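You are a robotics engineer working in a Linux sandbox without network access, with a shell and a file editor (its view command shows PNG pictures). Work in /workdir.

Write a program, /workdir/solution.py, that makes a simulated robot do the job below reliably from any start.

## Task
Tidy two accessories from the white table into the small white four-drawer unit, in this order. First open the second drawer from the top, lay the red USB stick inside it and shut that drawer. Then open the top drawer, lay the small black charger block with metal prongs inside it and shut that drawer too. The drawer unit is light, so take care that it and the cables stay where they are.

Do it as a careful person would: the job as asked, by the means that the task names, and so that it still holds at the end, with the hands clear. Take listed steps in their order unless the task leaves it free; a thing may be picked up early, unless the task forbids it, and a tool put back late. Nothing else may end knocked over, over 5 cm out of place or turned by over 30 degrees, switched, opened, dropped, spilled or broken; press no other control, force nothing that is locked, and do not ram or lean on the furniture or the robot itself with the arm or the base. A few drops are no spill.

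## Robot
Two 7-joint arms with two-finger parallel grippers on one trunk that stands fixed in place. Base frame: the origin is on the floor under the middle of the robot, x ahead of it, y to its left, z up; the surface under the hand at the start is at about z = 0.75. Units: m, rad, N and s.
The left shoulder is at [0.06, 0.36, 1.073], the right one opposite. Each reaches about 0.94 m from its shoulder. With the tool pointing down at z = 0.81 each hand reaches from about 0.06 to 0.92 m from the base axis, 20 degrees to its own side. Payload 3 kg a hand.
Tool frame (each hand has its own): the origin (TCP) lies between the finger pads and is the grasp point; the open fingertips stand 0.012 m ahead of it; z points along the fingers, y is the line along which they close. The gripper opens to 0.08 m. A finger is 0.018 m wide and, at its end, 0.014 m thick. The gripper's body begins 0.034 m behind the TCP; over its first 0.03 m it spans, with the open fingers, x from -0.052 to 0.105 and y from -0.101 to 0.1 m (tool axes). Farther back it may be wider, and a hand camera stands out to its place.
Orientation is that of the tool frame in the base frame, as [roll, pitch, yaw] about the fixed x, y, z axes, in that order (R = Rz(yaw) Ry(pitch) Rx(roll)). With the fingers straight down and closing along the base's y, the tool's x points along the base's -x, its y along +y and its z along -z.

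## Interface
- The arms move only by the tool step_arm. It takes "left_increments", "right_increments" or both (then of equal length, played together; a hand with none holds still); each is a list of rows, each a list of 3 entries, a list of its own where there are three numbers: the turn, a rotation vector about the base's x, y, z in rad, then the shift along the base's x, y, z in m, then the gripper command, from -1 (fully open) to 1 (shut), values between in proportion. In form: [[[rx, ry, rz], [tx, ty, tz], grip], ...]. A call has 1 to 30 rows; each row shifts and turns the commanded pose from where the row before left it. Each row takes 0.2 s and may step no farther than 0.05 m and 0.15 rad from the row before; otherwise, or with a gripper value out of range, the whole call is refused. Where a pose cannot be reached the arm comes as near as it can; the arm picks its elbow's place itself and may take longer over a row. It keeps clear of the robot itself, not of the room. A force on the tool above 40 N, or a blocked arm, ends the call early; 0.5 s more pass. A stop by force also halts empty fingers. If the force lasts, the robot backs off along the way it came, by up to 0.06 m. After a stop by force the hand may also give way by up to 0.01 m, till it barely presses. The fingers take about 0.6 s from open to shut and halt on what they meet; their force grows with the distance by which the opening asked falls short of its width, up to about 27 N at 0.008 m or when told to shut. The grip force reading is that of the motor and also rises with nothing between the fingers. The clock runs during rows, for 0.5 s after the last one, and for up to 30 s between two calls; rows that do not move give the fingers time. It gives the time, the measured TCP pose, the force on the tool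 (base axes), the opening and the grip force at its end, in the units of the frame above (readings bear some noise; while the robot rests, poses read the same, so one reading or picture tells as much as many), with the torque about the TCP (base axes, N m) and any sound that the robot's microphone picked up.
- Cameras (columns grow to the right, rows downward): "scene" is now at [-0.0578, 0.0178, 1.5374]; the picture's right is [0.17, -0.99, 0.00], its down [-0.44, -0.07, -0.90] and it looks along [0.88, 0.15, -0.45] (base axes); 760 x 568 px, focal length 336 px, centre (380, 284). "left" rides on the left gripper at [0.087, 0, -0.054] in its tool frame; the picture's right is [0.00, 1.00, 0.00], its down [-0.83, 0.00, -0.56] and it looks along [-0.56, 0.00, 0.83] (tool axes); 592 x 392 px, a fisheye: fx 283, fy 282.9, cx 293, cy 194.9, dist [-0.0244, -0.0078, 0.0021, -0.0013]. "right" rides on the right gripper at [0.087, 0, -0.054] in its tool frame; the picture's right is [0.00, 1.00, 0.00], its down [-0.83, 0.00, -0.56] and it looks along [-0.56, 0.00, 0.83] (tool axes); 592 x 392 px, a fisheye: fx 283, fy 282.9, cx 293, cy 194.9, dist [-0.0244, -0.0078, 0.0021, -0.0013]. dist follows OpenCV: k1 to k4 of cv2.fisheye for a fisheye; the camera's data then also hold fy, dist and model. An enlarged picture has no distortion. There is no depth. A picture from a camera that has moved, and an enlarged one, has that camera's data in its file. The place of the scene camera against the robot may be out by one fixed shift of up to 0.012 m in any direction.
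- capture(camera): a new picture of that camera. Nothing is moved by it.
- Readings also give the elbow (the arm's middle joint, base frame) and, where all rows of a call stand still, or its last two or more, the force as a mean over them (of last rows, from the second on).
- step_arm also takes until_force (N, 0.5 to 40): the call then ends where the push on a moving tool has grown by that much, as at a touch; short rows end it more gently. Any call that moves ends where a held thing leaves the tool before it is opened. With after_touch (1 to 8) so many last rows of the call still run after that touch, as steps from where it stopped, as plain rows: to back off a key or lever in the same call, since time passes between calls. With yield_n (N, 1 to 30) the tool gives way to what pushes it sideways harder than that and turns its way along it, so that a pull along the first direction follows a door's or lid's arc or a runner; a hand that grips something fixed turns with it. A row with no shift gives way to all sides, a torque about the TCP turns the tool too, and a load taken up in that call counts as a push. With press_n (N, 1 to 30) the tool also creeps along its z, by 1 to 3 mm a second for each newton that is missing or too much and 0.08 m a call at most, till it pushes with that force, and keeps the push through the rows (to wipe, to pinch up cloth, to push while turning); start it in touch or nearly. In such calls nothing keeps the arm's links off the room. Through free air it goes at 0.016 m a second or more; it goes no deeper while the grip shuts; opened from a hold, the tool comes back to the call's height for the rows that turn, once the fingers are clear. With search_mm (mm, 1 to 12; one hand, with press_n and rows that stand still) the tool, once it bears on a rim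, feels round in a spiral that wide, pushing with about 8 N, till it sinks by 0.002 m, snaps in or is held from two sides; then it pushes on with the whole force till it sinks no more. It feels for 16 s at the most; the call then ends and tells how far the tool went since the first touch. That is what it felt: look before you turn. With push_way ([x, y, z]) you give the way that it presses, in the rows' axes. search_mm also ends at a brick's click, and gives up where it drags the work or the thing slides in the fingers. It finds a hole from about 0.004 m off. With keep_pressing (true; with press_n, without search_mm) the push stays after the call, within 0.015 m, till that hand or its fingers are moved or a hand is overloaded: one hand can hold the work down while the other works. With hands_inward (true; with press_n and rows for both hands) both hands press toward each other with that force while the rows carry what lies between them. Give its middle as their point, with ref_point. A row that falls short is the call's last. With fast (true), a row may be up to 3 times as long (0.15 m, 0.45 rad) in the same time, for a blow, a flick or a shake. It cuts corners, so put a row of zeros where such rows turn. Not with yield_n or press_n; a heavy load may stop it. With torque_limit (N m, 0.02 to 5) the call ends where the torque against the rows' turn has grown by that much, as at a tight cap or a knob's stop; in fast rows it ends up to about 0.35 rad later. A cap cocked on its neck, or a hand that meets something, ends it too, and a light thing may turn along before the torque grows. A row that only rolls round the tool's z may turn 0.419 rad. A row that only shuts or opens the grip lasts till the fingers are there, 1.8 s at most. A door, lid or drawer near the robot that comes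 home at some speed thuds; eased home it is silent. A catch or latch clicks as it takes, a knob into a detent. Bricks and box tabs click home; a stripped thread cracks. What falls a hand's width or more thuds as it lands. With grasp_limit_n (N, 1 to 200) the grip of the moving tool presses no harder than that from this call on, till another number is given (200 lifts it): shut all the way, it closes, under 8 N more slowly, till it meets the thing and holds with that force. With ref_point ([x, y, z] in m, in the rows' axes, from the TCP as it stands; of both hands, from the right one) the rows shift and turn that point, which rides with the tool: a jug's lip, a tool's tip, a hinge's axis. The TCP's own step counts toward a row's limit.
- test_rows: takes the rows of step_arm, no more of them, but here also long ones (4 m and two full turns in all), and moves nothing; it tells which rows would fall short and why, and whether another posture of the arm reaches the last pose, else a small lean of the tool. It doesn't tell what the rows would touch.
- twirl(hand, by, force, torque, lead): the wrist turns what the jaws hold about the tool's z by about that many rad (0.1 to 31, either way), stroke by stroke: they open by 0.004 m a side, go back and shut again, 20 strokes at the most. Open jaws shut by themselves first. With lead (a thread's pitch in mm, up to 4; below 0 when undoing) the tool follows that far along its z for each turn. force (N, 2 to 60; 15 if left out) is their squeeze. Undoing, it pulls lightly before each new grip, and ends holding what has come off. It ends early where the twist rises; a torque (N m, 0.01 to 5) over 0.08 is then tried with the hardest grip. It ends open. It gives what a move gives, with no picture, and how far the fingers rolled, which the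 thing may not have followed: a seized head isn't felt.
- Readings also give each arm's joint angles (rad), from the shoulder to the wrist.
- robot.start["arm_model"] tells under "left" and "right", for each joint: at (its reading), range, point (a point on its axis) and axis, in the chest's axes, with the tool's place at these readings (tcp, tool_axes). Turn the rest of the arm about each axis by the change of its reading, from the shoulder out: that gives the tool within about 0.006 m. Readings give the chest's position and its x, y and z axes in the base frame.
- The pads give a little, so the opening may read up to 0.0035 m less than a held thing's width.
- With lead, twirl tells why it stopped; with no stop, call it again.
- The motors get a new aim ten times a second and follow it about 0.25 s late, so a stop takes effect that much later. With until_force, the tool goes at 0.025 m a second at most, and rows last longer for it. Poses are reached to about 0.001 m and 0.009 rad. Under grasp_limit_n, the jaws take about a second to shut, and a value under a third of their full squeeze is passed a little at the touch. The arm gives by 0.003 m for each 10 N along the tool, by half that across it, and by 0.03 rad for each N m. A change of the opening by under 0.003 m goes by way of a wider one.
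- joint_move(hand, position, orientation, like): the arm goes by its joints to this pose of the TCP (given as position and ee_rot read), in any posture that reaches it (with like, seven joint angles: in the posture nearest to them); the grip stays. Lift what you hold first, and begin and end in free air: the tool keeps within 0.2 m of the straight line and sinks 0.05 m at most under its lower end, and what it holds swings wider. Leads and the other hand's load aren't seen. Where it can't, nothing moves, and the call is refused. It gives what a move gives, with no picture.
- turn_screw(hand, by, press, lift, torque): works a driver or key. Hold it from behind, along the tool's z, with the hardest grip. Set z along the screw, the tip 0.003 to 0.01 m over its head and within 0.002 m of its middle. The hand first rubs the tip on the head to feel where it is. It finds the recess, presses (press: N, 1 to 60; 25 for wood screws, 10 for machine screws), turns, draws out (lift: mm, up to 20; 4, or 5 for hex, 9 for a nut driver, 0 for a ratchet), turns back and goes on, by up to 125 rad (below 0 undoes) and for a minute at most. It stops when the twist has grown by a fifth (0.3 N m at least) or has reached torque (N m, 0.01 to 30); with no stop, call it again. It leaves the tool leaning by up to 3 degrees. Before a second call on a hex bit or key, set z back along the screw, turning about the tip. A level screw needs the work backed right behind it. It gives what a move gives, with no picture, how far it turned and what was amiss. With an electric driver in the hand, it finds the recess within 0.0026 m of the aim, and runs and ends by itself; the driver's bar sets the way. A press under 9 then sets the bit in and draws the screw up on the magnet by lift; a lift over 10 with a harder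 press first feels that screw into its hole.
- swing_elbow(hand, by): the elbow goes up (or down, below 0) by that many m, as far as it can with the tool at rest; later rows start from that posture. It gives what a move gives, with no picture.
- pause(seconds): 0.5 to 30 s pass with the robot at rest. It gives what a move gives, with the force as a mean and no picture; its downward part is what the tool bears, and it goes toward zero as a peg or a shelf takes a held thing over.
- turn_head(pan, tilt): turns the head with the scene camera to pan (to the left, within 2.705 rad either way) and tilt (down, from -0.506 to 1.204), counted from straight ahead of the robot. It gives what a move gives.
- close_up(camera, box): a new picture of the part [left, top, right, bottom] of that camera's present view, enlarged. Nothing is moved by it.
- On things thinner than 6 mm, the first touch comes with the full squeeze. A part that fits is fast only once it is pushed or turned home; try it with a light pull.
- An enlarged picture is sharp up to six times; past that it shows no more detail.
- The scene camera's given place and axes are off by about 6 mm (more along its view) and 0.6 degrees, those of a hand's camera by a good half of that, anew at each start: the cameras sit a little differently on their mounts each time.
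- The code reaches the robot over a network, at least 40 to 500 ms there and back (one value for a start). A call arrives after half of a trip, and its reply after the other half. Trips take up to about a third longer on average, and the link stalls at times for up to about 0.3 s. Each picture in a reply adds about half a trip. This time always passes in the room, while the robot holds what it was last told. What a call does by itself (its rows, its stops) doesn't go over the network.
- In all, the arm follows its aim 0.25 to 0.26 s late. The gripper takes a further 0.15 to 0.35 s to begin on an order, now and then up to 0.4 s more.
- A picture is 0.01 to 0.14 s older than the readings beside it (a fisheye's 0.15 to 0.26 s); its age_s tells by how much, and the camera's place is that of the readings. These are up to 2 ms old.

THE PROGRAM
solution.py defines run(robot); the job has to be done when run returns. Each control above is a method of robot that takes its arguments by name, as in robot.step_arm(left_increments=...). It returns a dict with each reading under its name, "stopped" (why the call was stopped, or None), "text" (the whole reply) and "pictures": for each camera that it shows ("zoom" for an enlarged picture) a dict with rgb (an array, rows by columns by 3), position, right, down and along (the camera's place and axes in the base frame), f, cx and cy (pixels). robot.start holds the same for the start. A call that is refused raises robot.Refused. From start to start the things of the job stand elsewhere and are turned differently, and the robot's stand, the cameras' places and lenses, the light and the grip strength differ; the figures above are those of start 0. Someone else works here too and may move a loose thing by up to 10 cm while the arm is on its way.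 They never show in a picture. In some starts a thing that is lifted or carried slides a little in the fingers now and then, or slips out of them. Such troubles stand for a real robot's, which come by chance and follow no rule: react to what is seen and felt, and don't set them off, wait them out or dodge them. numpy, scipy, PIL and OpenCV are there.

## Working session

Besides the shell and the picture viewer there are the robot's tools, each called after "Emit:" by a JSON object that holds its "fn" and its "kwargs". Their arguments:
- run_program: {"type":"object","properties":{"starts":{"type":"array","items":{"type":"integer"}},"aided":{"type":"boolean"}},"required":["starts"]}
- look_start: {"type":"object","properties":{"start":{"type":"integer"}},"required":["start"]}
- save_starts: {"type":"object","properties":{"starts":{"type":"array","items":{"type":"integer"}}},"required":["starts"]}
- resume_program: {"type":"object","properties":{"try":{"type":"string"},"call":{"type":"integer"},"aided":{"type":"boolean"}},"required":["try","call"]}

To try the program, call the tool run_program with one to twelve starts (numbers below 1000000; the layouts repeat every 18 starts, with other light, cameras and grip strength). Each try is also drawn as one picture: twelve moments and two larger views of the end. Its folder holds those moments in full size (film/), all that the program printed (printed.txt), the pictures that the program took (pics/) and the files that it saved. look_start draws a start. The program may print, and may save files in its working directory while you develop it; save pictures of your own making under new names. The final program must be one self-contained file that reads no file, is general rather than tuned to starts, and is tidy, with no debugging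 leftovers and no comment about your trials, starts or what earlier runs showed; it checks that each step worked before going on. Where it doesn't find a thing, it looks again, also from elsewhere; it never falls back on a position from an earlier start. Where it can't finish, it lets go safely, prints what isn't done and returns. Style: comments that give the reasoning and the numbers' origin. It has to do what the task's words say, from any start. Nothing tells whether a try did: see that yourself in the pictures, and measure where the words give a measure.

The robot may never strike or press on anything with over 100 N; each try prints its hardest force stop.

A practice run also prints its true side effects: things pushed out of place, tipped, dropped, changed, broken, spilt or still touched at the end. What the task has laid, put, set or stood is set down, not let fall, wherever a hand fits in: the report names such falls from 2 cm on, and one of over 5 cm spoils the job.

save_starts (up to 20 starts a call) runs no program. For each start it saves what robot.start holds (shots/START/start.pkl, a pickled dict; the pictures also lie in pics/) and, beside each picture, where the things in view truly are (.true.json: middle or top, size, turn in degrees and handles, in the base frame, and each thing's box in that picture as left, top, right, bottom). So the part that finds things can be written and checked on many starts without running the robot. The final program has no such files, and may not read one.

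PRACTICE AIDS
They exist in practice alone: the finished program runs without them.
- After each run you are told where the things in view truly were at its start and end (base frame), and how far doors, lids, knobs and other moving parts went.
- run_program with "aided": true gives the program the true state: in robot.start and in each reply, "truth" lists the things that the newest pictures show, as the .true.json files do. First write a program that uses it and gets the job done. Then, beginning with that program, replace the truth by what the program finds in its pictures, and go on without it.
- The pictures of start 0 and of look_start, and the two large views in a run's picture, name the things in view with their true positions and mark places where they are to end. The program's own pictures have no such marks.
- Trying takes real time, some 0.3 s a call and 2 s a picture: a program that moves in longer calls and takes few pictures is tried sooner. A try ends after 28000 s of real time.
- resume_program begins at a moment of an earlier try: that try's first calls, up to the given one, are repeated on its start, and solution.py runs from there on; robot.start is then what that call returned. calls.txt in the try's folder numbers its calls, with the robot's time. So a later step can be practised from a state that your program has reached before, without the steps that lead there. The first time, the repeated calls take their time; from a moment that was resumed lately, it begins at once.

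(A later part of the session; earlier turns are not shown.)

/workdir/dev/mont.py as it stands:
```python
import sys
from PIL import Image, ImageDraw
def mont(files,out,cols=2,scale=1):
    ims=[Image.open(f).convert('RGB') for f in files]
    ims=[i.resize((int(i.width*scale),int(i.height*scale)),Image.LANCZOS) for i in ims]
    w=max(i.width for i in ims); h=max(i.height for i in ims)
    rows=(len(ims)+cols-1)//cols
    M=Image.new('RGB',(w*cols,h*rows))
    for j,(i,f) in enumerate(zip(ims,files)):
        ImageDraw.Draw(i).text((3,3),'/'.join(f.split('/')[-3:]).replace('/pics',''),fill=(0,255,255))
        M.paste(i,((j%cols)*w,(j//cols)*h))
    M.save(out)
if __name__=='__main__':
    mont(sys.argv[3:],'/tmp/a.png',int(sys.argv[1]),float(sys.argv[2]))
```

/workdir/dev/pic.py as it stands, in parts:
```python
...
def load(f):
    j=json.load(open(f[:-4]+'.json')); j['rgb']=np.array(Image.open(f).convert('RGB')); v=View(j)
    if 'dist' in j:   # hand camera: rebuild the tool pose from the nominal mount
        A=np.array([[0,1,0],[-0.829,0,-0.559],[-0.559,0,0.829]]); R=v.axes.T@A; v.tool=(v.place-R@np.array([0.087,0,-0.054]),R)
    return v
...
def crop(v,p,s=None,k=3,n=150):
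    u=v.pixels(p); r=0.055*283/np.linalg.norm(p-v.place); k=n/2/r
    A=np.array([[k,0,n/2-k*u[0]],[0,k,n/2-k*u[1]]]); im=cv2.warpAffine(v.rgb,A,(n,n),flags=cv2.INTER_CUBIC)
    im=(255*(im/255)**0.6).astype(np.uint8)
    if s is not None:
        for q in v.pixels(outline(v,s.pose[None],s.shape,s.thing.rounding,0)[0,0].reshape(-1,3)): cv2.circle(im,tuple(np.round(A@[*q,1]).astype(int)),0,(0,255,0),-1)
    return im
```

Emit:
{"fn": "run_program", "kwargs": {"starts": [200,201,202,203,204,205,206,207,208,209,210,211], "aided": false}}

```text
start 200: the program ran to its end; ended at 349 s after 135 calls; force stops 0; side effects: none; picture: runs/023_start200/film.png
truly, at the start (base frame, m): second mini drawer middle [0.932, 0.043, 0.874], slid to 0.0 (shut 0.0, open 0.15); usb stick middle [0.954, -0.257, 0.754], turned 72.0 degrees; top mini drawer middle [0.932, 0.043, 0.927], slid to 0.0 (shut 0.0, open 0.15); plug charger middle [0.75, 0.17, 0.762], turned -90.0 degrees; beige cable usb-a plug middle [0.553, -0.212, 0.754], turned 132.0 degrees; beige cable usb-c plug middle [0.627, -0.197, 0.753], turned -104.0 degrees; thick white cable usb-c plug middle [0.647, -0.17, 0.753], turned -42.0 degrees; beige cable middle [0.644, -0.284, 0.753]; thick white cable usb-a plug middle [0.669, -0.281, 0.754], turned -88.0 degrees; ivory cable usb-a plug middle [0.689, -0.202, 0.754], turned -106.0 degrees; ivory cable middle [0.601, -0.103, 0.752]; thick white cable middle [0.704, -0.266, 0.754]; grey cable middle [0.539, -0.071, 0.753]; thin white cable usb-c plug middle [0.527, 0.108, 0.753], turned 4.0 degrees; grey cable usb-a plug middle [0.566, 0.071, 0.754], turned -89.0 degrees
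truly, at the end (base frame, m): second mini drawer middle [0.93, 0.043, 0.874], slid to 0.0 (shut 0.0, open 0.15); usb stick middle [0.908, 0.034, 0.869], turned 30.0 degrees; top mini drawer middle [0.93, 0.043, 0.927], slid to -0.0 (shut 0.0, open 0.15); plug charger middle [0.918, 0.034, 0.929], turned -25.0 degrees; drawer top [0.926, 0.043, 0.917], turned -90.0 degrees; thick white cable usb-a plug middle [0.669, -0.281, 0.754], turned -88.0 degrees; thick white cable middle [0.704, -0.266, 0.754]; beige cable middle [0.644, -0.284, 0.753]; ivory cable usb-a plug middle [0.689, -0.202, 0.754], turned -106.0 degrees; beige cable usb-c plug middle [0.627, -0.197, 0.753], turned -104.0 degrees; thick white cable usb-c plug middle [0.647, -0.17, 0.753], turned -42.0 degrees; beige cable usb-a plug middle [0.553, -0.212, 0.754], turned 132.0 degrees; ivory cable middle [0.601, -0.103, 0.752]; mini drawer unit middle [0.949, 0.043, 0.864], turned -90.0 degrees
truly, parts that move: second mini drawer slides from 0 (shut) to 150 (open) mm: 0 at the start, 0 to 139.3 on the way, 0 at the end; top mini drawer slides from 0 (shut) to 150 (open) mm: 0 at the start, 0 to 137.6 on the way, -0 at the end; third mini drawer slides from 0 (shut) to 150 (open) mm: 0 at the start, 0 to 0 on the way, 0 at the end; bottom mini drawer slides from 0 (shut) to 150 (open) mm: 0 at the start, 0 to 0 on the way, 0 at the end
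The USB stick is in the second drawer, the charger in the top one, and both are shut.

start 201: the program ran to its end; ended at 293 s after 121 calls; force stops 0; side effects: none; picture: runs/023_start201/film.png
truly, at the start (base frame, m): second mini drawer middle [0.982, -0.007, 0.874], slid to 0.0 (shut 0.0, open 0.15); usb stick middle [0.898, -0.354, 0.754], turned 55.0 degrees; top mini drawer middle [0.982, -0.007, 0.927], slid to 0.0 (shut 0.0, open 0.15); plug charger middle [0.8, 0.12, 0.762], turned -90.0 degrees; beige cable usb-a plug middle [0.603, -0.262, 0.754], turned 132.0 degrees; beige cable usb-c plug middle [0.677, -0.247, 0.753], turned -104.0 degrees; thick white cable usb-c plug middle [0.697, -0.22, 0.753], turned -42.0 degrees; ivory cable middle [0.651, -0.153, 0.752]; grey cable middle [0.589, -0.121, 0.753]; beige cable middle [0.694, -0.334, 0.753]; ivory cable usb-a plug middle [0.739, -0.252, 0.754], turned -106.0 degrees; thick white cable usb-a plug middle [0.719, -0.331, 0.754], turned -88.0 degrees; thick white cable middle [0.754, -0.316, 0.754]; thin white cable usb-c plug middle [0.577, 0.058, 0.753], turned 4.0 degrees
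truly, at the end (base frame, m): second mini drawer middle [0.981, -0.006, 0.874], slid to 0.0 (shut 0.0, open 0.15); usb stick middle [0.955, -0.017, 0.869], turned 5.0 degrees; drawer top [0.977, -0.006, 0.865], turned -90.0 degrees; top mini drawer middle [0.981, -0.006, 0.927], slid to -0.0 (shut 0.0, open 0.15); plug charger middle [0.971, -0.012, 0.929], turned -23.0 degrees; drawer top [0.977, -0.006, 0.917], turned -90.0 degrees; beige cable middle [0.694, -0.334, 0.753]; thick white cable usb-a plug middle [0.719, -0.331, 0.754], turned -88.0 degrees; thick white cable middle [0.754, -0.316, 0.754]; ivory cable usb-a plug middle [0.739, -0.252, 0.754], turned -106.0 degrees; beige cable usb-c plug middle [0.677, -0.247, 0.753], turned -104.0 degrees; beige cable usb-a plug middle [0.603, -0.262, 0.754], turned 132.0 degrees; thick white cable usb-c plug middle [0.697, -0.22, 0.753], turned -42.0 degrees; ivory cable middle [0.651, -0.153, 0.752]; grey cable middle [0.589, -0.121, 0.753]
truly, parts that move: second mini drawer slides from 0 (shut) to 150 (open) mm: 0 at the start, 0 to 138.5 on the way, 0 at the end; top mini drawer slides from 0 (shut) to 150 (open) mm: 0 at the start, 0 to 137.7 on the way, -0 at the end; third mini drawer slides from 0 (shut) to 150 (open) mm: 0 at the start, 0 to 0 on the way, 0 at the end; bottom mini drawer slides from 0 (shut) to 150 (open) mm: 0 at the start, 0 to 0 on the way, 0 at the end
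The USB stick is in the second drawer, the charger in the top one, and both are shut.

start 202: the program ran to its end; ended at 387 s after 144 calls; force stops 0; side effects: none; picture: runs/023_start202/film.png
truly, at the start (base frame, m): second mini drawer middle [0.932, 0.043, 0.874], slid to 0.0 (shut 0.0, open 0.15); usb stick middle [0.95, -0.271, 0.754], turned 63.0 degrees; top mini drawer middle [0.932, 0.043, 0.927], slid to 0.0 (shut 0.0, open 0.15); plug charger middle [0.75, 0.17, 0.762], turned -90.0 degrees; ivory cable usb-a plug middle [0.689, -0.202, 0.754], turned -106.0 degrees; thick white cable usb-c plug middle [0.647, -0.17, 0.753], turned -42.0 degrees; beige cable usb-c plug middle [0.627, -0.197, 0.753], turned -104.0 degrees; thick white cable middle [0.704, -0.266, 0.754]; thick white cable usb-a plug middle [0.669, -0.281, 0.754], turned -88.0 degrees; beige cable middle [0.644, -0.284, 0.753]; beige cable usb-a plug middle [0.553, -0.212, 0.754], turned 132.0 degrees; thin white cable usb-c plug middle [0.527, 0.108, 0.753], turned 4.0 degrees; ivory cable middle [0.601, -0.103, 0.752]; grey cable usb-a plug middle [0.566, 0.071, 0.754], turned -89.0 degrees; thin white cable middle [0.56, 0.057, 0.752]; grey cable usb-c plug middle [0.677, -0.021, 0.753], turned 131.0 degrees
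truly, at the end (base frame, m): second mini drawer middle [0.929, 0.044, 0.874], slid to 0.0 (shut 0.0, open 0.15); usb stick middle [0.903, 0.036, 0.869], turned 13.0 degrees; top mini drawer middle [0.929, 0.044, 0.927], slid to -0.0 (shut 0.0, open 0.15); plug charger middle [0.913, 0.035, 0.929], turned -24.0 degrees; drawer top [0.925, 0.045, 0.917], turned -90.0 degrees; thick white cable usb-a plug middle [0.669, -0.281, 0.754], turned -88.0 degrees; thick white cable middle [0.704, -0.266, 0.754]; beige cable middle [0.644, -0.284, 0.753]; ivory cable usb-a plug middle [0.689, -0.202, 0.754], turned -106.0 degrees; beige cable usb-c plug middle [0.627, -0.197, 0.753], turned -104.0 degrees; thick white cable usb-c plug middle [0.647, -0.17, 0.753], turned -42.0 degrees; beige cable usb-a plug middle [0.553, -0.212, 0.754], turned 132.0 degrees; mini drawer unit middle [0.948, 0.044, 0.864], turned -90.0 degrees
truly, parts that move: second mini drawer slides from 0 (shut) to 150 (open) mm: 0 at the start, 0 to 136.7 on the way, 0 at the end; top mini drawer slides from 0 (shut) to 150 (open) mm: 0 at the start, 0 to 137.1 on the way, -0 at the end; third mini drawer slides from 0 (shut) to 150 (open) mm: 0 at the start, 0 to 0 on the way, 0 at the end; bottom mini drawer slides from 0 (shut) to 150 (open) mm: 0 at the start, 0 to 0.1 on the way, 0.1 at the end
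The USB stick is in the second drawer, the charger in the top one, and both are shut.

start 203: the program ran to its end; ended at 284 s after 121 calls; force stops 0; side effects: none; picture: runs/023_start203/film.png
truly, at the start (base frame, m): second mini drawer middle [0.932, 0.044, 0.874], slid to 0.0 (shut 0.0, open 0.15); usb stick middle [0.906, -0.356, 0.754], turned 8.0 degrees; drawer top [0.928, 0.044, 0.865], turned -90.0 degrees; top mini drawer middle [0.932, 0.044, 0.927], slid to 0.0 (shut 0.0, open 0.15); plug charger middle [0.75, 0.17, 0.762], turned -90.0 degrees; beige cable usb-a plug middle [0.553, -0.212, 0.754], turned 132.0 degrees; grey cable middle [0.539, -0.071, 0.753]; ivory cable middle [0.602, -0.102, 0.752]; beige cable usb-c plug middle [0.627, -0.197, 0.753], turned -104.0 degrees; thick white cable usb-c plug middle [0.647, -0.17, 0.753], turned -42.0 degrees; ivory cable usb-a plug middle [0.689, -0.202, 0.754], turned -106.0 degrees; beige cable middle [0.644, -0.284, 0.753]; thick white cable usb-a plug middle [0.669, -0.281, 0.754], turned -88.0 degrees; thin white cable middle [0.56, 0.057, 0.752]; grey cable usb-c plug middle [0.677, -0.021, 0.753], turned 131.0 degrees; grey cable usb-a plug middle [0.566, 0.071, 0.754], turned -88.0 degrees
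truly, at the end (base frame, m): second mini drawer middle [0.93, 0.044, 0.874], slid to 0.0 (shut 0.0, open 0.15); usb stick middle [0.908, 0.035, 0.869], turned 30.0 degrees; top mini drawer middle [0.93, 0.044, 0.927], slid to -0.0 (shut 0.0, open 0.15); plug charger middle [0.914, 0.035, 0.929], turned -25.0 degrees; thick white cable usb-a plug middle [0.669, -0.281, 0.754], turned -88.0 degrees; thick white cable middle [0.704, -0.266, 0.754]; beige cable middle [0.644, -0.284, 0.753]; ivory cable usb-a plug middle [0.689, -0.202, 0.754], turned -106.0 degrees; beige cable usb-c plug middle [0.627, -0.197, 0.753], turned -104.0 degrees; thick white cable usb-c plug middle [0.647, -0.17, 0.753], turned -42.0 degrees; beige cable usb-a plug middle [0.553, -0.212, 0.754], turned 132.0 degrees; mini drawer unit middle [0.949, 0.044, 0.864], turned -90.0 degrees
truly, parts that move: second mini drawer slides from 0 (shut) to 150 (open) mm: 0 at the start, 0 to 140.5 on the way, 0 at the end; top mini drawer slides from 0 (shut) to 150 (open) mm: 0 at the start, 0 to 136.1 on the way, -0 at the end; third mini drawer slides from 0 (shut) to 150 (open) mm: 0 at the start, 0 to 0.1 on the way, 0.1 at the end; bottom mini drawer slides from 0 (shut) to 150 (open) mm: 0 at the start, 0 to 0.3 on the way, 0.3 at the end; station power switch turns from -12 (shut) to 12 (open) degrees: -12 at the start, -12 to -12 on the way, -12 at the end
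The USB stick is in the second drawer, the charger in the top one, and both are shut.

start 204: the program ran to its end; ended at 331 s after 135 calls; force stops 0; side effects: none; picture: runs/023_start204/film.png
truly, at the start (base frame, m): second mini drawer middle [0.982, -0.006, 0.874], slid to 0.0 (shut 0.0, open 0.15); usb stick middle [0.959, -0.293, 0.754], turned 135.0 degrees; top mini drawer middle [0.982, -0.006, 0.927], slid to 0.0 (shut 0.0, open 0.15); plug charger middle [0.8, 0.12, 0.762], turned -90.0 degrees; beige cable usb-a plug middle [0.603, -0.262, 0.754], turned 132.0 degrees; beige cable usb-c plug middle [0.677, -0.247, 0.753], turned -104.0 degrees; beige cable middle [0.694, -0.334, 0.753]; thick white cable usb-c plug middle [0.697, -0.22, 0.753], turned -42.0 degrees; grey cable middle [0.589, -0.121, 0.753]; thick white cable usb-a plug middle [0.719, -0.331, 0.754], turned -88.0 degrees; ivory cable middle [0.652, -0.152, 0.752]; ivory cable usb-a plug middle [0.739, -0.252, 0.754], turned -106.0 degrees; thick white cable middle [0.754, -0.316, 0.754]; grey cable usb-c plug middle [0.727, -0.071, 0.753], turned 131.0 degrees
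truly, at the end (base frame, m): second mini drawer middle [0.982, -0.007, 0.874], slid to 0.0 (shut 0.0, open 0.15); usb stick middle [0.941, -0.021, 0.869], turned -155.0 degrees; top mini drawer middle [0.982, -0.007, 0.927], slid to -0.0 (shut 0.0, open 0.15); plug charger middle [0.964, -0.008, 0.929], turned -24.0 degrees; drawer top [0.978, -0.007, 0.917], turned -90.0 degrees; beige cable middle [0.694, -0.334, 0.753]; thick white cable usb-a plug middle [0.719, -0.331, 0.754], turned -88.0 degrees; thick white cable middle [0.754, -0.316, 0.754]; ivory cable usb-a plug middle [0.739, -0.252, 0.754], turned -106.0 degrees; beige cable usb-c plug middle [0.677, -0.247, 0.753], turned -104.0 degrees; beige cable usb-a plug middle [0.603, -0.262, 0.754], turned 132.0 degrees; thick white cable usb-c plug middle [0.697, -0.22, 0.753], turned -42.0 degrees; ivory cable middle [0.652, -0.152, 0.752]; grey cable middle [0.589, -0.121, 0.753]
truly, parts that move: second mini drawer slides from 0 (shut) to 150 (open) mm: 0 at the start, 0 to 137.9 on the way, 0 at the end; top mini drawer slides from 0 (shut) to 150 (open) mm: 0 at the start, 0 to 138.7 on the way, -0 at the end; third mini drawer slides from 0 (shut) to 150 (open) mm: 0 at the start, 0 to 0 on the way, 0 at the end; bottom mini drawer slides from 0 (shut) to 150 (open) mm: 0 at the start, 0 to 0.1 on the way, 0 at the end
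The USB stick is in the second drawer, the charger in the top one, and both are shut.

start 205: the program ran to its end; ended at 336 s after 134 calls; force stops 0; side effects: none; picture: runs/023_start205/film.png
truly, at the start (base frame, m): second mini drawer middle [0.982, -0.007, 0.874], slid to 0.0 (shut 0.0, open 0.15); usb stick middle [0.927, -0.243, 0.754], turned 20.0 degrees; top mini drawer middle [0.982, -0.007, 0.927], slid to 0.0 (shut 0.0, open 0.15); plug charger middle [0.8, 0.12, 0.762], turned -90.0 degrees; beige cable usb-a plug middle [0.603, -0.262, 0.754], turned 132.0 degrees; grey cable middle [0.589, -0.121, 0.753]; ivory cable middle [0.651, -0.153, 0.752]; beige cable usb-c plug middle [0.677, -0.247, 0.753], turned -104.0 degrees; thin white cable usb-c plug middle [0.577, 0.058, 0.753], turned 4.0 degrees; thick white cable usb-c plug middle [0.697, -0.22, 0.753], turned -42.0 degrees; beige cable middle [0.694, -0.334, 0.753]; grey cable usb-a plug middle [0.616, 0.021, 0.754], turned -89.0 degrees; thick white cable usb-a plug middle [0.719, -0.331, 0.754], turned -88.0 degrees; ivory cable usb-a plug middle [0.739, -0.252, 0.754], turned -106.0 degrees; thin white cable middle [0.61, 0.007, 0.752]
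truly, at the end (base frame, m): second mini drawer middle [0.98, -0.007, 0.874], slid to 0.0 (shut 0.0, open 0.15); usb stick middle [0.959, -0.015, 0.869], turned 24.0 degrees; drawer top [0.976, -0.007, 0.865], turned -90.0 degrees; top mini drawer middle [0.98, -0.007, 0.927], slid to -0.0 (shut 0.0, open 0.15); plug charger middle [0.964, -0.006, 0.929], turned -22.0 degrees; drawer top [0.976, -0.007, 0.917], turned -90.0 degrees; beige cable middle [0.694, -0.334, 0.753]; thick white cable usb-a plug middle [0.719, -0.331, 0.754], turned -88.0 degrees; thick white cable middle [0.754, -0.316, 0.754]; ivory cable usb-a plug middle [0.739, -0.252, 0.754], turned -106.0 degrees; beige cable usb-c plug middle [0.677, -0.247, 0.753], turned -104.0 degrees; beige cable usb-a plug middle [0.603, -0.262, 0.754], turned 132.0 degrees; thick white cable usb-c plug middle [0.697, -0.22, 0.753], turned -42.0 degrees; ivory cable middle [0.651, -0.153, 0.752]; grey cable middle [0.589, -0.121, 0.753]
truly, parts that move: second mini drawer slides from 0 (shut) to 150 (open) mm: 0 at the start, 0 to 139.2 on the way, 0 at the end; top mini drawer slides from 0 (shut) to 150 (open) mm: 0 at the start, 0 to 138.5 on the way, -0 at the end; third mini drawer slides from 0 (shut) to 150 (open) mm: 0 at the start, 0 to 0.2 on the way, 0.2 at the end; bottom mini drawer slides from 0 (shut) to 150 (open) mm: 0 at the start, 0 to 0.4 on the way, 0.4 at the end
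The USB stick is in the second drawer, the charger in the top one, and both are shut.

start 206: the program ran to its end; ended at 350 s after 135 calls; force stops 0; side effects: none; picture: runs/023_start206/film.png
truly, at the start (base frame, m): second mini drawer middle [0.982, -0.057, 0.874], slid to 0.0 (shut 0.0, open 0.15); usb stick middle [0.96, -0.259, 0.754], turned 84.0 degrees; top mini drawer middle [0.982, -0.057, 0.927], slid to 0.0 (shut 0.0, open 0.15); plug charger middle [0.8, 0.07, 0.762], turned -90.0 degrees; drawer top [0.978, -0.057, 0.917], turned -90.0 degrees; beige cable usb-a plug middle [0.603, -0.312, 0.754], turned 132.0 degrees; grey cable middle [0.589, -0.171, 0.753]; ivory cable middle [0.651, -0.203, 0.752]; beige cable usb-c plug middle [0.677, -0.297, 0.753], turned -104.0 degrees; thick white cable usb-c plug middle [0.697, -0.27, 0.753], turned -42.0 degrees; beige cable middle [0.694, -0.384, 0.753]; thin white cable usb-c plug middle [0.577, 0.008, 0.753], turned 4.0 degrees; ivory cable usb-a plug middle [0.739, -0.302, 0.754], turned -106.0 degrees; thick white cable usb-a plug middle [0.719, -0.381, 0.754], turned -88.0 degrees; thin white cable middle [0.61, -0.043, 0.752]; thick white cable middle [0.753, -0.366, 0.754]
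truly, at the end (base frame, m): second mini drawer middle [0.979, -0.058, 0.874], slid to 0.0 (shut 0.0, open 0.15); top mini drawer middle [0.979, -0.058, 0.927], slid to -0.0 (shut 0.0, open 0.15); plug charger middle [0.968, -0.057, 0.929], turned -7.0 degrees; drawer top [0.975, -0.058, 0.917], turned -90.0 degrees; thick white cable usb-a plug middle [0.719, -0.381, 0.754], turned -88.0 degrees; beige cable middle [0.694, -0.384, 0.753]; thick white cable middle [0.753, -0.366, 0.754]; ivory cable usb-a plug middle [0.739, -0.302, 0.754], turned -106.0 degrees; beige cable usb-c plug middle [0.677, -0.297, 0.753], turned -104.0 degrees; thick white cable usb-c plug middle [0.697, -0.27, 0.753], turned -42.0 degrees; beige cable usb-a plug middle [0.603, -0.312, 0.754], turned 132.0 degrees; ivory cable middle [0.651, -0.203, 0.752]; grey cable middle [0.589, -0.171, 0.753]; grey cable usb-c plug middle [0.727, -0.121, 0.753], turned 131.0 degrees
truly, parts that move: second mini drawer slides from 0 (shut) to 150 (open) mm: 0 at the start, 0 to 138.6 on the way, 0 at the end; top mini drawer slides from 0 (shut) to 150 (open) mm: 0 at the start, 0 to 138.8 on the way, -0 at the end; third mini drawer slides from 0 (shut) to 150 (open) mm: 0 at the start, 0 to 0.1 on the way, 0 at the end; bottom mini drawer slides from 0 (shut) to 150 (open) mm: 0 at the start, 0 to 0.3 on the way, 0.2 at the end
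The USB stick is in the second drawer, the charger in the top one, and both are shut.

start 207: the program ran to its end; ended at 369 s after 138 calls; force stops 0; side effects: none; picture: runs/023_start207/film.png
truly, at the start (base frame, m): second mini drawer middle [0.982, -0.007, 0.874], slid to 0.0 (shut 0.0, open 0.15); usb stick middle [0.91, -0.168, 0.754], turned -131.0 degrees; top mini drawer middle [0.982, -0.007, 0.927], slid to 0.0 (shut 0.0, open 0.15); plug charger middle [0.8, 0.12, 0.762], turned -90.0 degrees; beige cable usb-a plug middle [0.603, -0.262, 0.754], turned 132.0 degrees; grey cable middle [0.589, -0.121, 0.753]; ivory cable middle [0.651, -0.153, 0.752]; beige cable usb-c plug middle [0.677, -0.247, 0.753], turned -104.0 degrees; thick white cable usb-c plug middle [0.697, -0.22, 0.753], turned -42.0 degrees
truly, at the end (base frame, m): second mini drawer middle [0.98, -0.007, 0.874], slid to 0.0 (shut 0.0, open 0.15); top mini drawer middle [0.98, -0.007, 0.927], slid to -0.0 (shut 0.0, open 0.15); plug charger middle [0.959, -0.006, 0.929], turned -26.0 degrees; drawer top [0.976, -0.007, 0.917], turned -90.0 degrees; beige cable middle [0.694, -0.334, 0.753]; thick white cable usb-a plug middle [0.719, -0.331, 0.754], turned -88.0 degrees; thick white cable middle [0.754, -0.316, 0.754]; ivory cable usb-a plug middle [0.739, -0.252, 0.754], turned -106.0 degrees; beige cable usb-c plug middle [0.677, -0.247, 0.753], turned -104.0 degrees; beige cable usb-a plug middle [0.603, -0.262, 0.754], turned 132.0 degrees; thick white cable usb-c plug middle [0.697, -0.22, 0.753], turned -42.0 degrees; ivory cable middle [0.651, -0.153, 0.752]; grey cable middle [0.589, -0.121, 0.753]
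truly, parts that move: second mini drawer slides from 0 (shut) to 150 (open) mm: 0 at the start, 0 to 138.6 on the way, 0 at the end; top mini drawer slides from 0 (shut) to 150 (open) mm: 0 at the start, 0 to 138.3 on the way, -0 at the end; third mini drawer slides from 0 (shut) to 150 (open) mm: 0 at the start, 0 to 0.1 on the way, 0.1 at the end; bottom mini drawer slides from 0 (shut) to 150 (open) mm: 0 at the start, 0 to 0.2 on the way, 0.2 at the end
The USB stick is in the second drawer, the charger in the top one, and both are shut.

start 208: the program ran to its end; ended at 332 s after 134 calls; force stops 0; side effects: none; picture: runs/023_start208/film.png
truly, at the start (base frame, m): second mini drawer middle [0.932, 0.043, 0.874], slid to 0.0 (shut 0.0, open 0.15); usb stick middle [0.939, -0.235, 0.754], turned 51.0 degrees; top mini drawer middle [0.932, 0.043, 0.927], slid to 0.0 (shut 0.0, open 0.15); plug charger middle [0.75, 0.17, 0.762], turned -90.0 degrees; thin white cable usb-c plug middle [0.527, 0.108, 0.753], turned 4.0 degrees; grey cable usb-a plug middle [0.566, 0.071, 0.754], turned -89.0 degrees; ivory cable usb-a plug middle [0.689, -0.202, 0.754], turned -106.0 degrees; thick white cable usb-c plug middle [0.647, -0.17, 0.753], turned -42.0 degrees; beige cable usb-c plug middle [0.627, -0.197, 0.753], turned -104.0 degrees; thin white cable middle [0.56, 0.057, 0.752]; thin white cable usb-a plug middle [0.711, 0.075, 0.754], turned 177.0 degrees; ivory cable usb-c plug middle [0.631, 0.049, 0.753], turned 27.0 degrees; thick white cable middle [0.704, -0.266, 0.754]; thick white cable usb-a plug middle [0.669, -0.281, 0.754], turned -88.0 degrees; beige cable middle [0.644, -0.284, 0.753]; beige cable usb-a plug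 middle [0.553, -0.212, 0.754], turned 132.0 degrees
truly, at the end (base frame, m): second mini drawer middle [0.93, 0.043, 0.874], slid to 0.0 (shut 0.0, open 0.15); usb stick middle [0.907, 0.033, 0.869], turned 11.0 degrees; top mini drawer middle [0.93, 0.043, 0.927], slid to -0.0 (shut 0.0, open 0.15); plug charger middle [0.914, 0.036, 0.929], turned -24.0 degrees; drawer top [0.926, 0.043, 0.917], turned -90.0 degrees; thick white cable usb-a plug middle [0.669, -0.281, 0.754], turned -88.0 degrees; thick white cable middle [0.704, -0.266, 0.754]; beige cable middle [0.644, -0.284, 0.753]; ivory cable usb-a plug middle [0.689, -0.202, 0.754], turned -106.0 degrees; beige cable usb-c plug middle [0.627, -0.197, 0.753], turned -104.0 degrees; thick white cable usb-c plug middle [0.647, -0.17, 0.753], turned -42.0 degrees; beige cable usb-a plug middle [0.553, -0.212, 0.754], turned 132.0 degrees; mini drawer unit middle [0.949, 0.043, 0.864], turned -90.0 degrees
truly, parts that move: second mini drawer slides from 0 (shut) to 150 (open) mm: 0 at the start, 0 to 140.7 on the way, 0 at the end; top mini drawer slides from 0 (shut) to 150 (open) mm: 0 at the start, 0 to 137.3 on the way, -0 at the end; third mini drawer slides from 0 (shut) to 150 (open) mm: 0 at the start, 0 to 0 on the way, 0 at the end; bottom mini drawer slides from 0 (shut) to 150 (open) mm: 0 at the start, 0 to 0 on the way, 0 at the end
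The USB stick is in the second drawer, the charger in the top one, and both are shut.

start 209: the program ran to its end; ended at 376 s after 149 calls; force stops 0; side effects: none; picture: runs/023_start209/film.png
truly, at the start (base frame, m): second mini drawer middle [0.982, -0.006, 0.874], slid to 0.0 (shut 0.0, open 0.15); usb stick middle [0.947, -0.217, 0.754], turned -141.0 degrees; top mini drawer middle [0.982, -0.006, 0.927], slid to 0.0 (shut 0.0, open 0.15); plug charger middle [0.8, 0.12, 0.762], turned -90.0 degrees; grey cable middle [0.589, -0.121, 0.753]; beige cable usb-a plug middle [0.603, -0.262, 0.754], turned 132.0 degrees; ivory cable middle [0.652, -0.152, 0.752]; beige cable usb-c plug middle [0.677, -0.247, 0.753], turned -104.0 degrees; thick white cable usb-c plug middle [0.697, -0.22, 0.753], turned -42.0 degrees; thin white cable usb-c plug middle [0.577, 0.058, 0.753], turned 4.0 degrees; thin white cable middle [0.61, 0.007, 0.752]; beige cable middle [0.694, -0.334, 0.753]; ivory cable usb-a plug middle [0.739, -0.252, 0.754], turned -106.0 degrees
truly, at the end (base frame, m): second mini drawer middle [0.98, -0.008, 0.874], slid to 0.0 (shut 0.0, open 0.15); usb stick middle [0.94, -0.022, 0.869], turned -155.0 degrees; drawer top [0.976, -0.008, 0.865], turned -90.0 degrees; top mini drawer middle [0.98, -0.008, 0.927], slid to -0.0 (shut 0.0, open 0.15); plug charger middle [0.963, -0.008, 0.929], turned -26.0 degrees; drawer top [0.976, -0.008, 0.917], turned -90.0 degrees; beige cable middle [0.694, -0.334, 0.753]; thick white cable usb-a plug middle [0.719, -0.331, 0.754], turned -88.0 degrees; thick white cable middle [0.754, -0.316, 0.754]; ivory cable usb-a plug middle [0.739, -0.252, 0.754], turned -106.0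 degrees; beige cable usb-c plug middle [0.677, -0.247, 0.753], turned -104.0 degrees; beige cable usb-a plug middle [0.603, -0.262, 0.754], turned 132.0 degrees; thick white cable usb-c plug middle [0.697, -0.22, 0.753], turned -42.0 degrees; ivory cable middle [0.652, -0.152, 0.752]; grey cable middle [0.589, -0.121, 0.753]
truly, parts that move: second mini drawer slides from 0 (shut) to 150 (open) mm: 0 at the start, 0 to 138.8 on the way, 0 at the end; top mini drawer slides from 0 (shut) to 150 (open) mm: 0 at the start, 0 to 139.7 on the way, -0 at the end; third mini drawer slides from 0 (shut) to 150 (open) mm: 0 at the start, 0 to 0 on the way, 0 at the end; bottom mini drawer slides from 0 (shut) to 150 (open) mm: 0 at the start, 0 to 0.2 on the way, 0.2 at the end
The USB stick is in the second drawer, the charger in the top one, and both are shut.

start 210: the program ran to its end; ended at 336 s after 121 calls; force stops 0; side effects: none; picture: runs/023_start210/film.png
truly, at the start (base frame, m): second mini drawer middle [0.982, 0.093, 0.874], slid to 0.0 (shut 0.0, open 0.15); usb stick middle [0.891, -0.248, 0.754], turned -121.0 degrees; top mini drawer middle [0.982, 0.093, 0.927], slid to 0.0 (shut 0.0, open 0.15); plug charger middle [0.8, 0.22, 0.762], turned -90.0 degrees; beige cable usb-a plug middle [0.603, -0.162, 0.754], turned 132.0 degrees; grey cable middle [0.589, -0.021, 0.753]; beige cable usb-c plug middle [0.677, -0.147, 0.753], turned -104.0 degrees; ivory cable middle [0.651, -0.053, 0.752]
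truly, at the end (base frame, m): second mini drawer middle [0.982, 0.094, 0.874], slid to 0.0 (shut 0.0, open 0.15); usb stick middle [1.027, 0.066, 0.869], turned 178.0 degrees; top mini drawer middle [0.982, 0.094, 0.927], slid to 0.0002 (shut 0.0, open 0.15); plug charger middle [0.962, 0.089, 0.929], turned 1.0 degrees; beige cable middle [0.694, -0.234, 0.753]; thick white cable usb-a plug middle [0.719, -0.231, 0.754], turned -88.0 degrees; thick white cable middle [0.754, -0.216, 0.754]; ivory cable usb-a plug middle [0.739, -0.152, 0.754], turned -106.0 degrees; beige cable usb-c plug middle [0.677, -0.147, 0.753], turned -104.0 degrees; beige cable usb-a plug middle [0.603, -0.162, 0.754], turned 132.0 degrees; thin white cable usb-c plug middle [0.577, 0.158, 0.753], turned 4.0 degrees; thick white cable usb-c plug middle [0.697, -0.12, 0.753], turned -42.0 degrees; thin white cable usb-a plug middle [0.761, 0.125, 0.754], turned 177.0 degrees; grey cable usb-a plug middle [0.616, 0.121, 0.754], turned -89.0 degrees; ivory cable usb-c plug middle [0.681, 0.099, 0.753], turned 27.0 degrees; thin white cable middle [0.61, 0.107, 0.752]
truly, parts that move: second mini drawer slides from 0 (shut) to 150 (open) mm: 0 at the start, 0 to 139.5 on the way, 0 at the end; top mini drawer slides from 0 (shut) to 150 (open) mm: 0 at the start, 0 to 138.9 on the way, 0.2 at the end; third mini drawer slides from 0 (shut) to 150 (open) mm: 0 at the start, 0 to 0 on the way, 0 at the end; bottom mini drawer slides from 0 (shut) to 150 (open) mm: 0 at the start, 0 to 0 on the way, 0 at the end
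The USB stick is in the second drawer, the charger in the top one, and both are shut.

start 211: the program ran to its end; ended at 394 s after 156 calls; force stops 0; side effects: none; picture: runs/023_start211/film.png
truly, at the start (base frame, m): second mini drawer middle [0.982, -0.056, 0.874], slid to 0.0 (shut 0.0, open 0.15); usb stick middle [0.904, -0.479, 0.754], turned -147.0 degrees; top mini drawer middle [0.982, -0.056, 0.927], slid to 0.0 (shut 0.0, open 0.15); plug charger middle [0.8, 0.07, 0.762], turned -90.0 degrees; beige cable usb-a plug middle [0.603, -0.312, 0.754], turned 132.0 degrees; beige cable usb-c plug middle [0.677, -0.297, 0.753], turned -104.0 degrees; thick white cable usb-c plug middle [0.697, -0.27, 0.753], turned -42.0 degrees; ivory cable middle [0.652, -0.202, 0.752]; grey cable middle [0.589, -0.171, 0.753]; beige cable middle [0.694, -0.384, 0.753]; thick white cable usb-a plug middle [0.719, -0.381, 0.754], turned -88.0 degrees; ivory cable usb-a plug middle [0.739, -0.302, 0.754], turned -106.0 degrees; thin white cable usb-c plug middle [0.577, 0.008, 0.753], turned 4.0 degrees; thick white cable middle [0.754, -0.366, 0.754]; grey cable usb-a plug middle [0.616, -0.029, 0.754], turned -88.0 degrees; thin white cable middle [0.61, -0.043, 0.752]
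truly, at the end (base frame, m): second mini drawer middle [0.981, -0.058, 0.874], slid to 0.0001 (shut 0.0, open 0.15); usb stick middle [0.939, -0.073, 0.869], turned -177.0 degrees; top mini drawer middle [0.98, -0.058, 0.927], slid to 0.001 (shut 0.0, open 0.15); plug charger middle [0.965, -0.057, 0.929], turned -8.0 degrees; drawer top [0.976, -0.057, 0.917], turned -90.0 degrees; thick white cable usb-a plug middle [0.719, -0.381, 0.754], turned -88.0 degrees; beige cable middle [0.694, -0.384, 0.753]; thick white cable middle [0.754, -0.366, 0.754]; ivory cable usb-a plug middle [0.739, -0.302, 0.754], turned -106.0 degrees; beige cable usb-c plug middle [0.677, -0.297, 0.753], turned -104.0 degrees; thick white cable usb-c plug middle [0.697, -0.27, 0.753], turned -42.0 degrees; beige cable usb-a plug middle [0.603, -0.312, 0.754], turned 132.0 degrees; ivory cable middle [0.652, -0.202, 0.752]; grey cable middle [0.589, -0.171, 0.753]; grey cable usb-c plug middle [0.727, -0.121, 0.753], turned 131.0 degrees
truly, parts that move: second mini drawer slides from 0 (shut) to 150 (open) mm: 0 at the start, 0 to 140.4 on the way, 0.1 at the end; top mini drawer slides from 0 (shut) to 150 (open) mm: 0 at the start, 0 to 138 on the way, 1 at the end; third mini drawer slides from 0 (shut) to 150 (open) mm: 0 at the start, 0 to 0 on the way, 0 at the end; bottom mini drawer slides from 0 (shut) to 150 (open) mm: 0 at the start, 0 to 0 on the way, 0 at the end; station power switch turns from -12 (shut) to 12 (open) degrees: -12 at the start, -12 to -12 on the way, -12 at the end
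The USB stick is in the second drawer, the charger in the top one, and both are shut.
```

```bash
cd /workdir; head -5 runs/023_start210/calls.txt | cut -c1-250; for s in 200 201 202 203 204 205 206 207 208 209 210 211; do echo "== $s"; grep -i -E "left the tool|thud|heard" runs/023_start$s/calls.txt | cut -c1-200; done; ls runs/023_start206/pics runs/023_start206/film | tr '\n' ' '
```

```text
1 2.9 s joint_move
2 6.3 s joint_move
3 7.9 s turn_head
4 8.3 s capture
5 8.9 s close_up
== 200
== 201
== 202
== 203
== 204
== 205
== 206
== 207
== 208
== 209
== 210
== 211
runs/023_start206/film: 00_0s.png 01_14s.png 02_45s.png 03_63s.png 04_91s.png 05_110s.png 06_140s.png 07_171s.png 08_204s.png 09_241s.png 10_302s.png 11_350s.png  runs/023_start206/pics: 000_left.json 000_left.png 000_right.json 000_right.png 000_scene.json 000_scene.png 005_scene.json 005_scene.png 006_zoom.json 006_zoom.png 009_right.json 009_right.png 013_scene.json 013_scene.png 014_zoom.json 014_zoom.png 015_zoom.json 015_zoom.png 017_right.json 017_right.png 025_right.json 025_right.png 038_right.json 038_right.png 043_right.json 043_right.png 055_right.json 055_right.png 061_right.json 061_right.png 063_right.json 063_right.png 084_right.json 084_right.png 089_right.json 089_right.png 100_right.json 100_right.png 105_scene.json 105_scene.png 106_zoom.json 106_zoom.png 108_left.json 108_left.png 113_right.json 113_right.png 124_right.json 124_right.png 129_left.json 129_left.png 131_left.json 131_left.png 149_left.json 149_left.png 153_right.json 153_right.png 163_right.json 163_right.png 166_right.json 166_right.png 
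```

View /workdir/runs/023_start206/film.png

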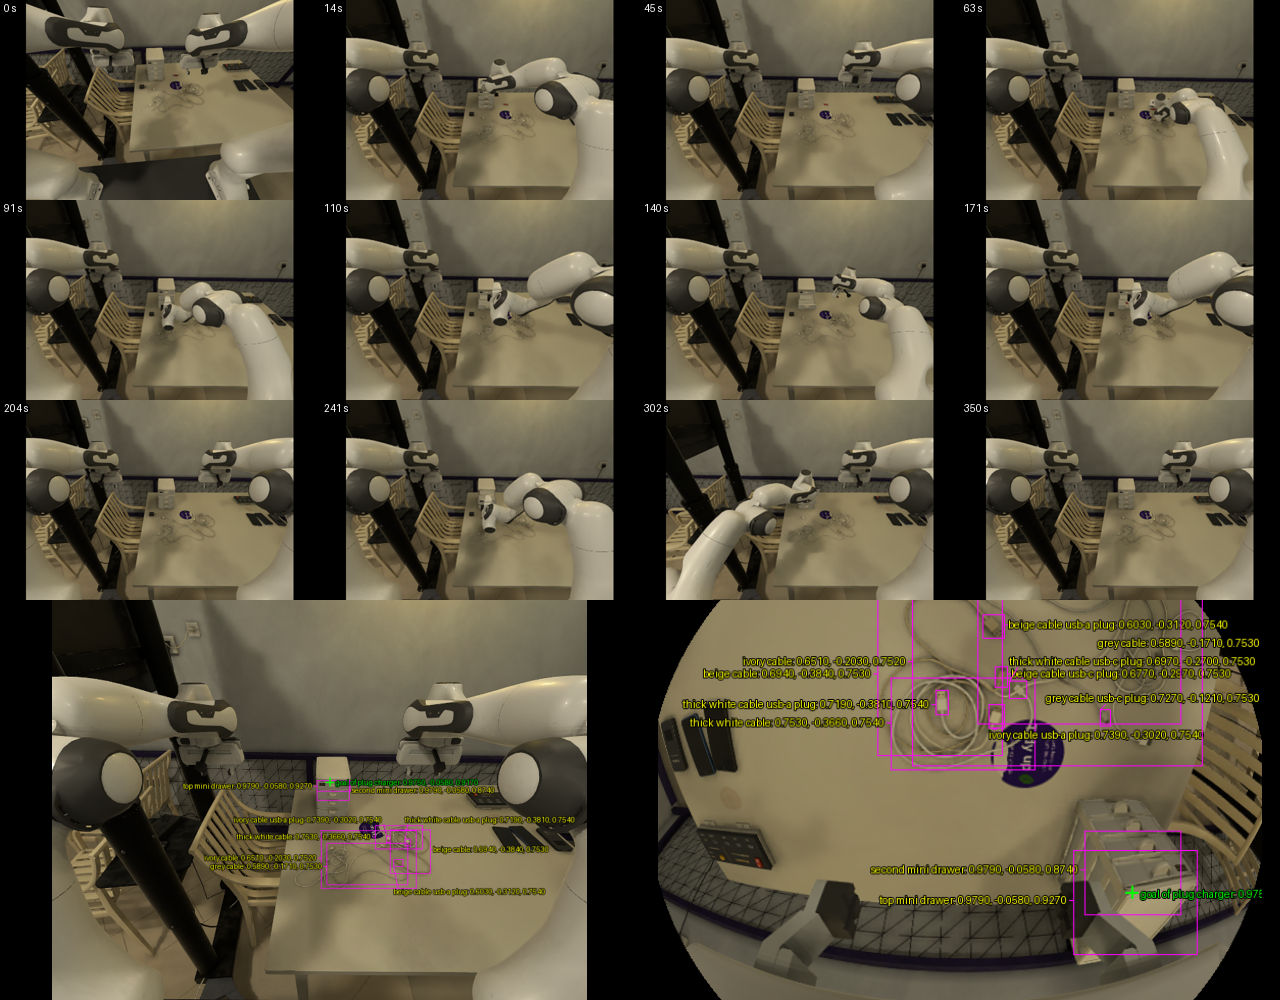

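```bash
cd /workdir; cat > dev/inside.py <<'E'
import sys,glob,json,numpy as np
from PIL import Image,ImageDraw
runs=sorted(sum((glob.glob(a) for a in sys.argv[1:]),[]))
tiles=[]
for r in runs:
    fs=sorted(f for f in glob.glob(r+'/pics/*.json') if ('left' in f or 'right' in f) and '000_' not in f)
    js=[json.load(open(f)) for f in fs]
    # a look into the drawer is the last downward picture before a level one, with the camera above z=.97
    got=[]
    for i in range(len(js)-1):
        a,b=js[i],js[i+1]
        level=lambda j: abs(j['right'][2])>0.9
        if not level(a) and level(b) and a['position'][2]>0.98 and i>3: got.append(fs[i])
    print(r,[g.split('/')[-1] for g in got], 'npics',len(fs))
    for g in got:
        im=Image.open(g[:-5]+'.png').convert('RGB').crop((146,40,446,330)); ImageDraw.Draw(im).text((4,4),r.split('start')[-1]+' '+g.split('/')[-1][:-5],fill=(255,255,0)); tiles.append(im.resize((210,203)))
C=6; R=-(-len(tiles)//C); M=Image.new('RGB',(C*210,R*203))
for i,t in enumerate(tiles): M.paste(t,(i%C*210,i//C*203))
M.save('/tmp/a.png')
E
python3 dev/inside.py 'runs/023_*'
```

```text
runs/023_start200 ['084_right.json', '148_left.json'] npics 20
runs/023_start201 ['065_right.json', '131_left.json'] npics 18
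runs/023_start202 ['085_right.json', '159_left.json'] npics 22
runs/023_start203 ['065_right.json', '131_left.json'] npics 18
runs/023_start204 ['084_right.json', '148_left.json'] npics 20
runs/023_start205 ['082_right.json', '147_left.json'] npics 20
runs/023_start206 ['084_right.json', '149_left.json'] npics 20
runs/023_start207 ['083_right.json', '152_left.json'] npics 22
runs/023_start208 ['083_right.json', '147_left.json'] npics 20
runs/023_start209 ['082_right.json', '164_left.json'] npics 24
runs/023_start210 ['065_right.json', '131_left.json'] npics 18
runs/023_start211 ['065_right.json', '173_left.json'] npics 26
```

View /tmp/a.png

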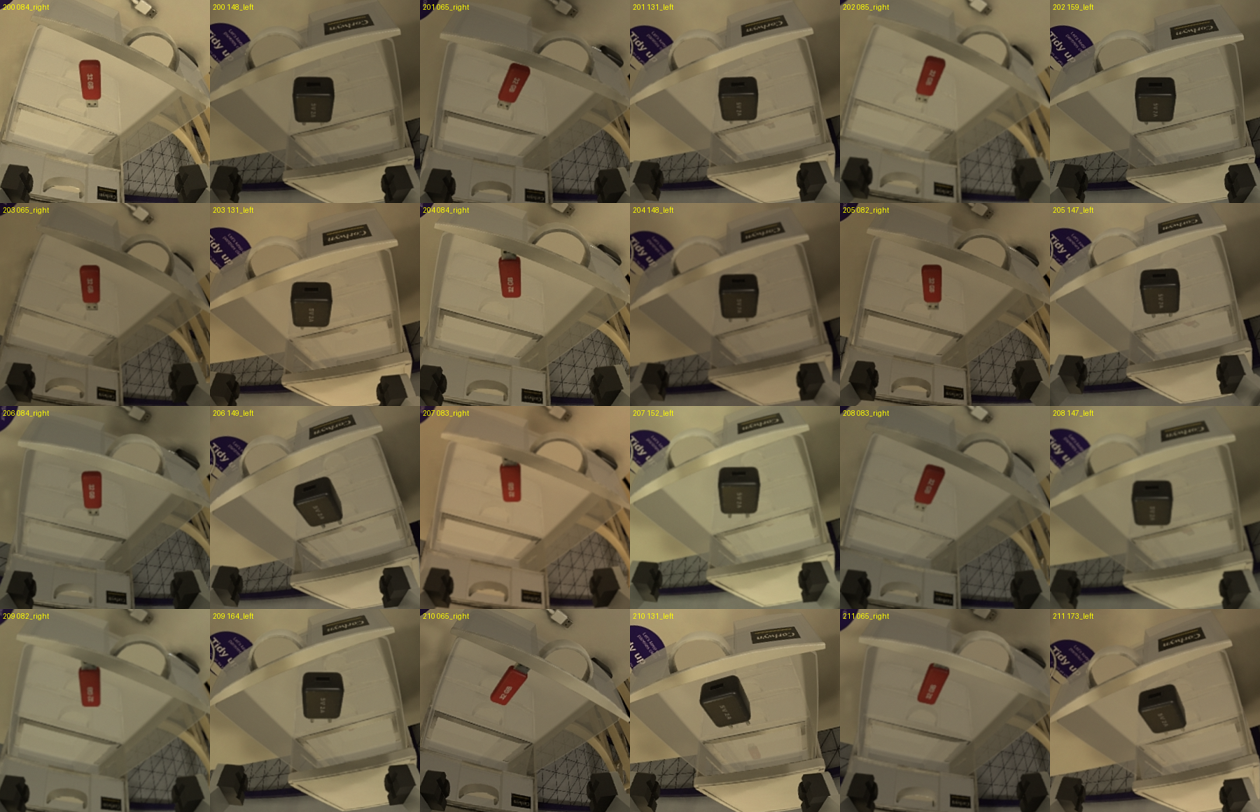

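```bash
cd /workdir; sed -n 44,122p runs/023_start210/calls.txt | tr '\n' ';'; echo; sed -n 44,122p runs/023_start201/calls.txt | tr '\n' ';'; echo; ls runs/023_start210/pics/*.png | xargs -n1 basename | tr '\n' ' '; ls runs/023_start210/film; cd runs/023_start210/pics; python3 /workdir/dev/mont.py 3 0.72 $(ls 0[4-9]*_right.png 1*_right.png 1*_left.png 08*_left.png 09*_left.png 2>/dev/null | sort -u | head -12)
```

```text
44 117.9 s step_arm;45 122.8 s step_arm;46 125.3 s step_arm;47 127.8 s step_arm;48 130.8 s step_arm;49 131.2 s capture;50 135.8 s step_arm;51 140.2 s joint_move;52 143.1 s step_arm;53 143.6 s capture;54 150.7 s step_arm;55 152.2 s step_arm;56 153.9 s step_arm;57 157.6 s step_arm;58 159.1 s step_arm;59 164.5 s step_arm;60 166.0 s step_arm;61 167.9 s step_arm;62 168.3 s capture;63 171.7 s step_arm;64 176.1 s joint_move;65 177.5 s turn_head;66 178.0 s capture;67 178.6 s close_up;68 183.5 s step_arm;69 183.9 s capture;70 188.3 s step_arm;71 192.7 s joint_move;72 195.7 s step_arm;73 196.1 s capture;74 201.4 s step_arm;75 202.9 s step_arm;76 205.4 s step_arm;77 209.5 s step_arm;78 213.8 s step_arm;79 216.1 s step_arm;80 217.6 s step_arm;81 219.3 s step_arm;82 219.8 s capture;83 222.9 s step_arm;84 227.3 s joint_move;85 231.1 s step_arm;86 231.6 s capture;87 237.2 s step_arm;88 237.6 s capture;89 241.7 s step_arm;90 243.8 s step_arm;91 250.2 s step_arm;92 253.7 s step_arm;93 255.8 s step_arm;94 259.5 s step_arm;95 263.6 s step_arm;96 265.1 s step_arm;97 267.0 s step_arm;98 273.9 s step_arm;99 279.3 s step_arm;100 281.8 s step_arm;101 284.1 s step_arm;102 286.6 s step_arm;103 287.1 s capture;104 290.5 s step_arm;105 294.9 s joint_move;106 297.4 s step_arm;107 297.8 s capture;108 305.0 s step_arm;109 306.5 s step_arm;110 308.2 s step_arm;111 312.0 s step_arm;112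 313.5 s step_arm;113 319.4 s step_arm;114 320.9 s step_arm;115 322.9 s step_arm;116 323.3 s capture;117 326.0 s step_arm;118 326.4 s capture;119 328.7 s step_arm;120 331.3 s step_arm;121 335.7 s joint_move;
44 100.2 s step_arm;45 105.0 s step_arm;46 107.2 s step_arm;47 109.5 s step_arm;48 111.5 s step_arm;49 111.6 s capture;50 115.4 s step_arm;51 119.5 s joint_move;52 122.4 s step_arm;53 122.5 s capture;54 127.9 s step_arm;55 129.1 s step_arm;56 130.6 s step_arm;57 134.0 s step_arm;58 135.4 s step_arm;59 140.7 s step_arm;60 141.9 s step_arm;61 143.6 s step_arm;62 143.7 s capture;63 146.8 s step_arm;64 150.9 s joint_move;65 152.0 s turn_head;66 152.1 s capture;67 152.3 s close_up;68 157.3 s step_arm;69 157.4 s capture;70 163.1 s step_arm;71 167.3 s joint_move;72 169.9 s step_arm;73 170.1 s capture;74 174.3 s step_arm;75 175.5 s step_arm;76 177.5 s step_arm;77 180.9 s step_arm;78 185.0 s step_arm;79 187.1 s step_arm;80 188.3 s step_arm;81 190.3 s step_arm;82 190.4 s capture;83 193.3 s step_arm;84 197.5 s joint_move;85 201.2 s step_arm;86 201.3 s capture;87 207.0 s step_arm;88 207.1 s capture;89 210.8 s step_arm;90 212.6 s step_arm;91 218.6 s step_arm;92 221.5 s step_arm;93 223.3 s step_arm;94 227.3 s step_arm;95 230.7 s step_arm;96 231.9 s step_arm;97 233.4 s step_arm;98 240.0 s step_arm;99 244.6 s step_arm;100 246.8 s step_arm;101 248.9 s step_arm;102 250.6 s step_arm;103 250.7 s capture;104 254.4 s step_arm;105 258.6 s joint_move;106 261.0 s step_arm;107 261.1 s capture;108 266.5 s step_arm;109 267.7 s step_arm;110 269.1 s step_arm;111 272.6 s step_arm;112 274.0 s step_arm;113 279.0 s step_arm;114 280.3 s step_arm;115 281.9 s step_arm;116 282.1 s capture;117 284.4 s step_arm;118 284.5 s capture;119 286.4 s step_arm;120 288.7 s step_arm;121 292.9 s joint_move;
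000_left.png 000_right.png 000_scene.png 005_scene.png 006_zoom.png 009_left.png 013_scene.png 014_zoom.png 015_zoom.png 018_right.png 023_left.png 035_left.png 041_right.png 043_right.png 065_right.png 071_left.png 082_left.png 087_scene.png 088_zoom.png 090_left.png 095_left.png 106_left.png 111_left.png 113_left.png 131_left.png 136_left.png 147_left.png 149_left.png 00_0s.png
01_15s.png
02_30s.png
03_62s.png
04_83s.png
05_108s.png
06_136s.png
07_165s.png
08_188s.png
09_242s.png
10_291s.png
11_336s.png
```

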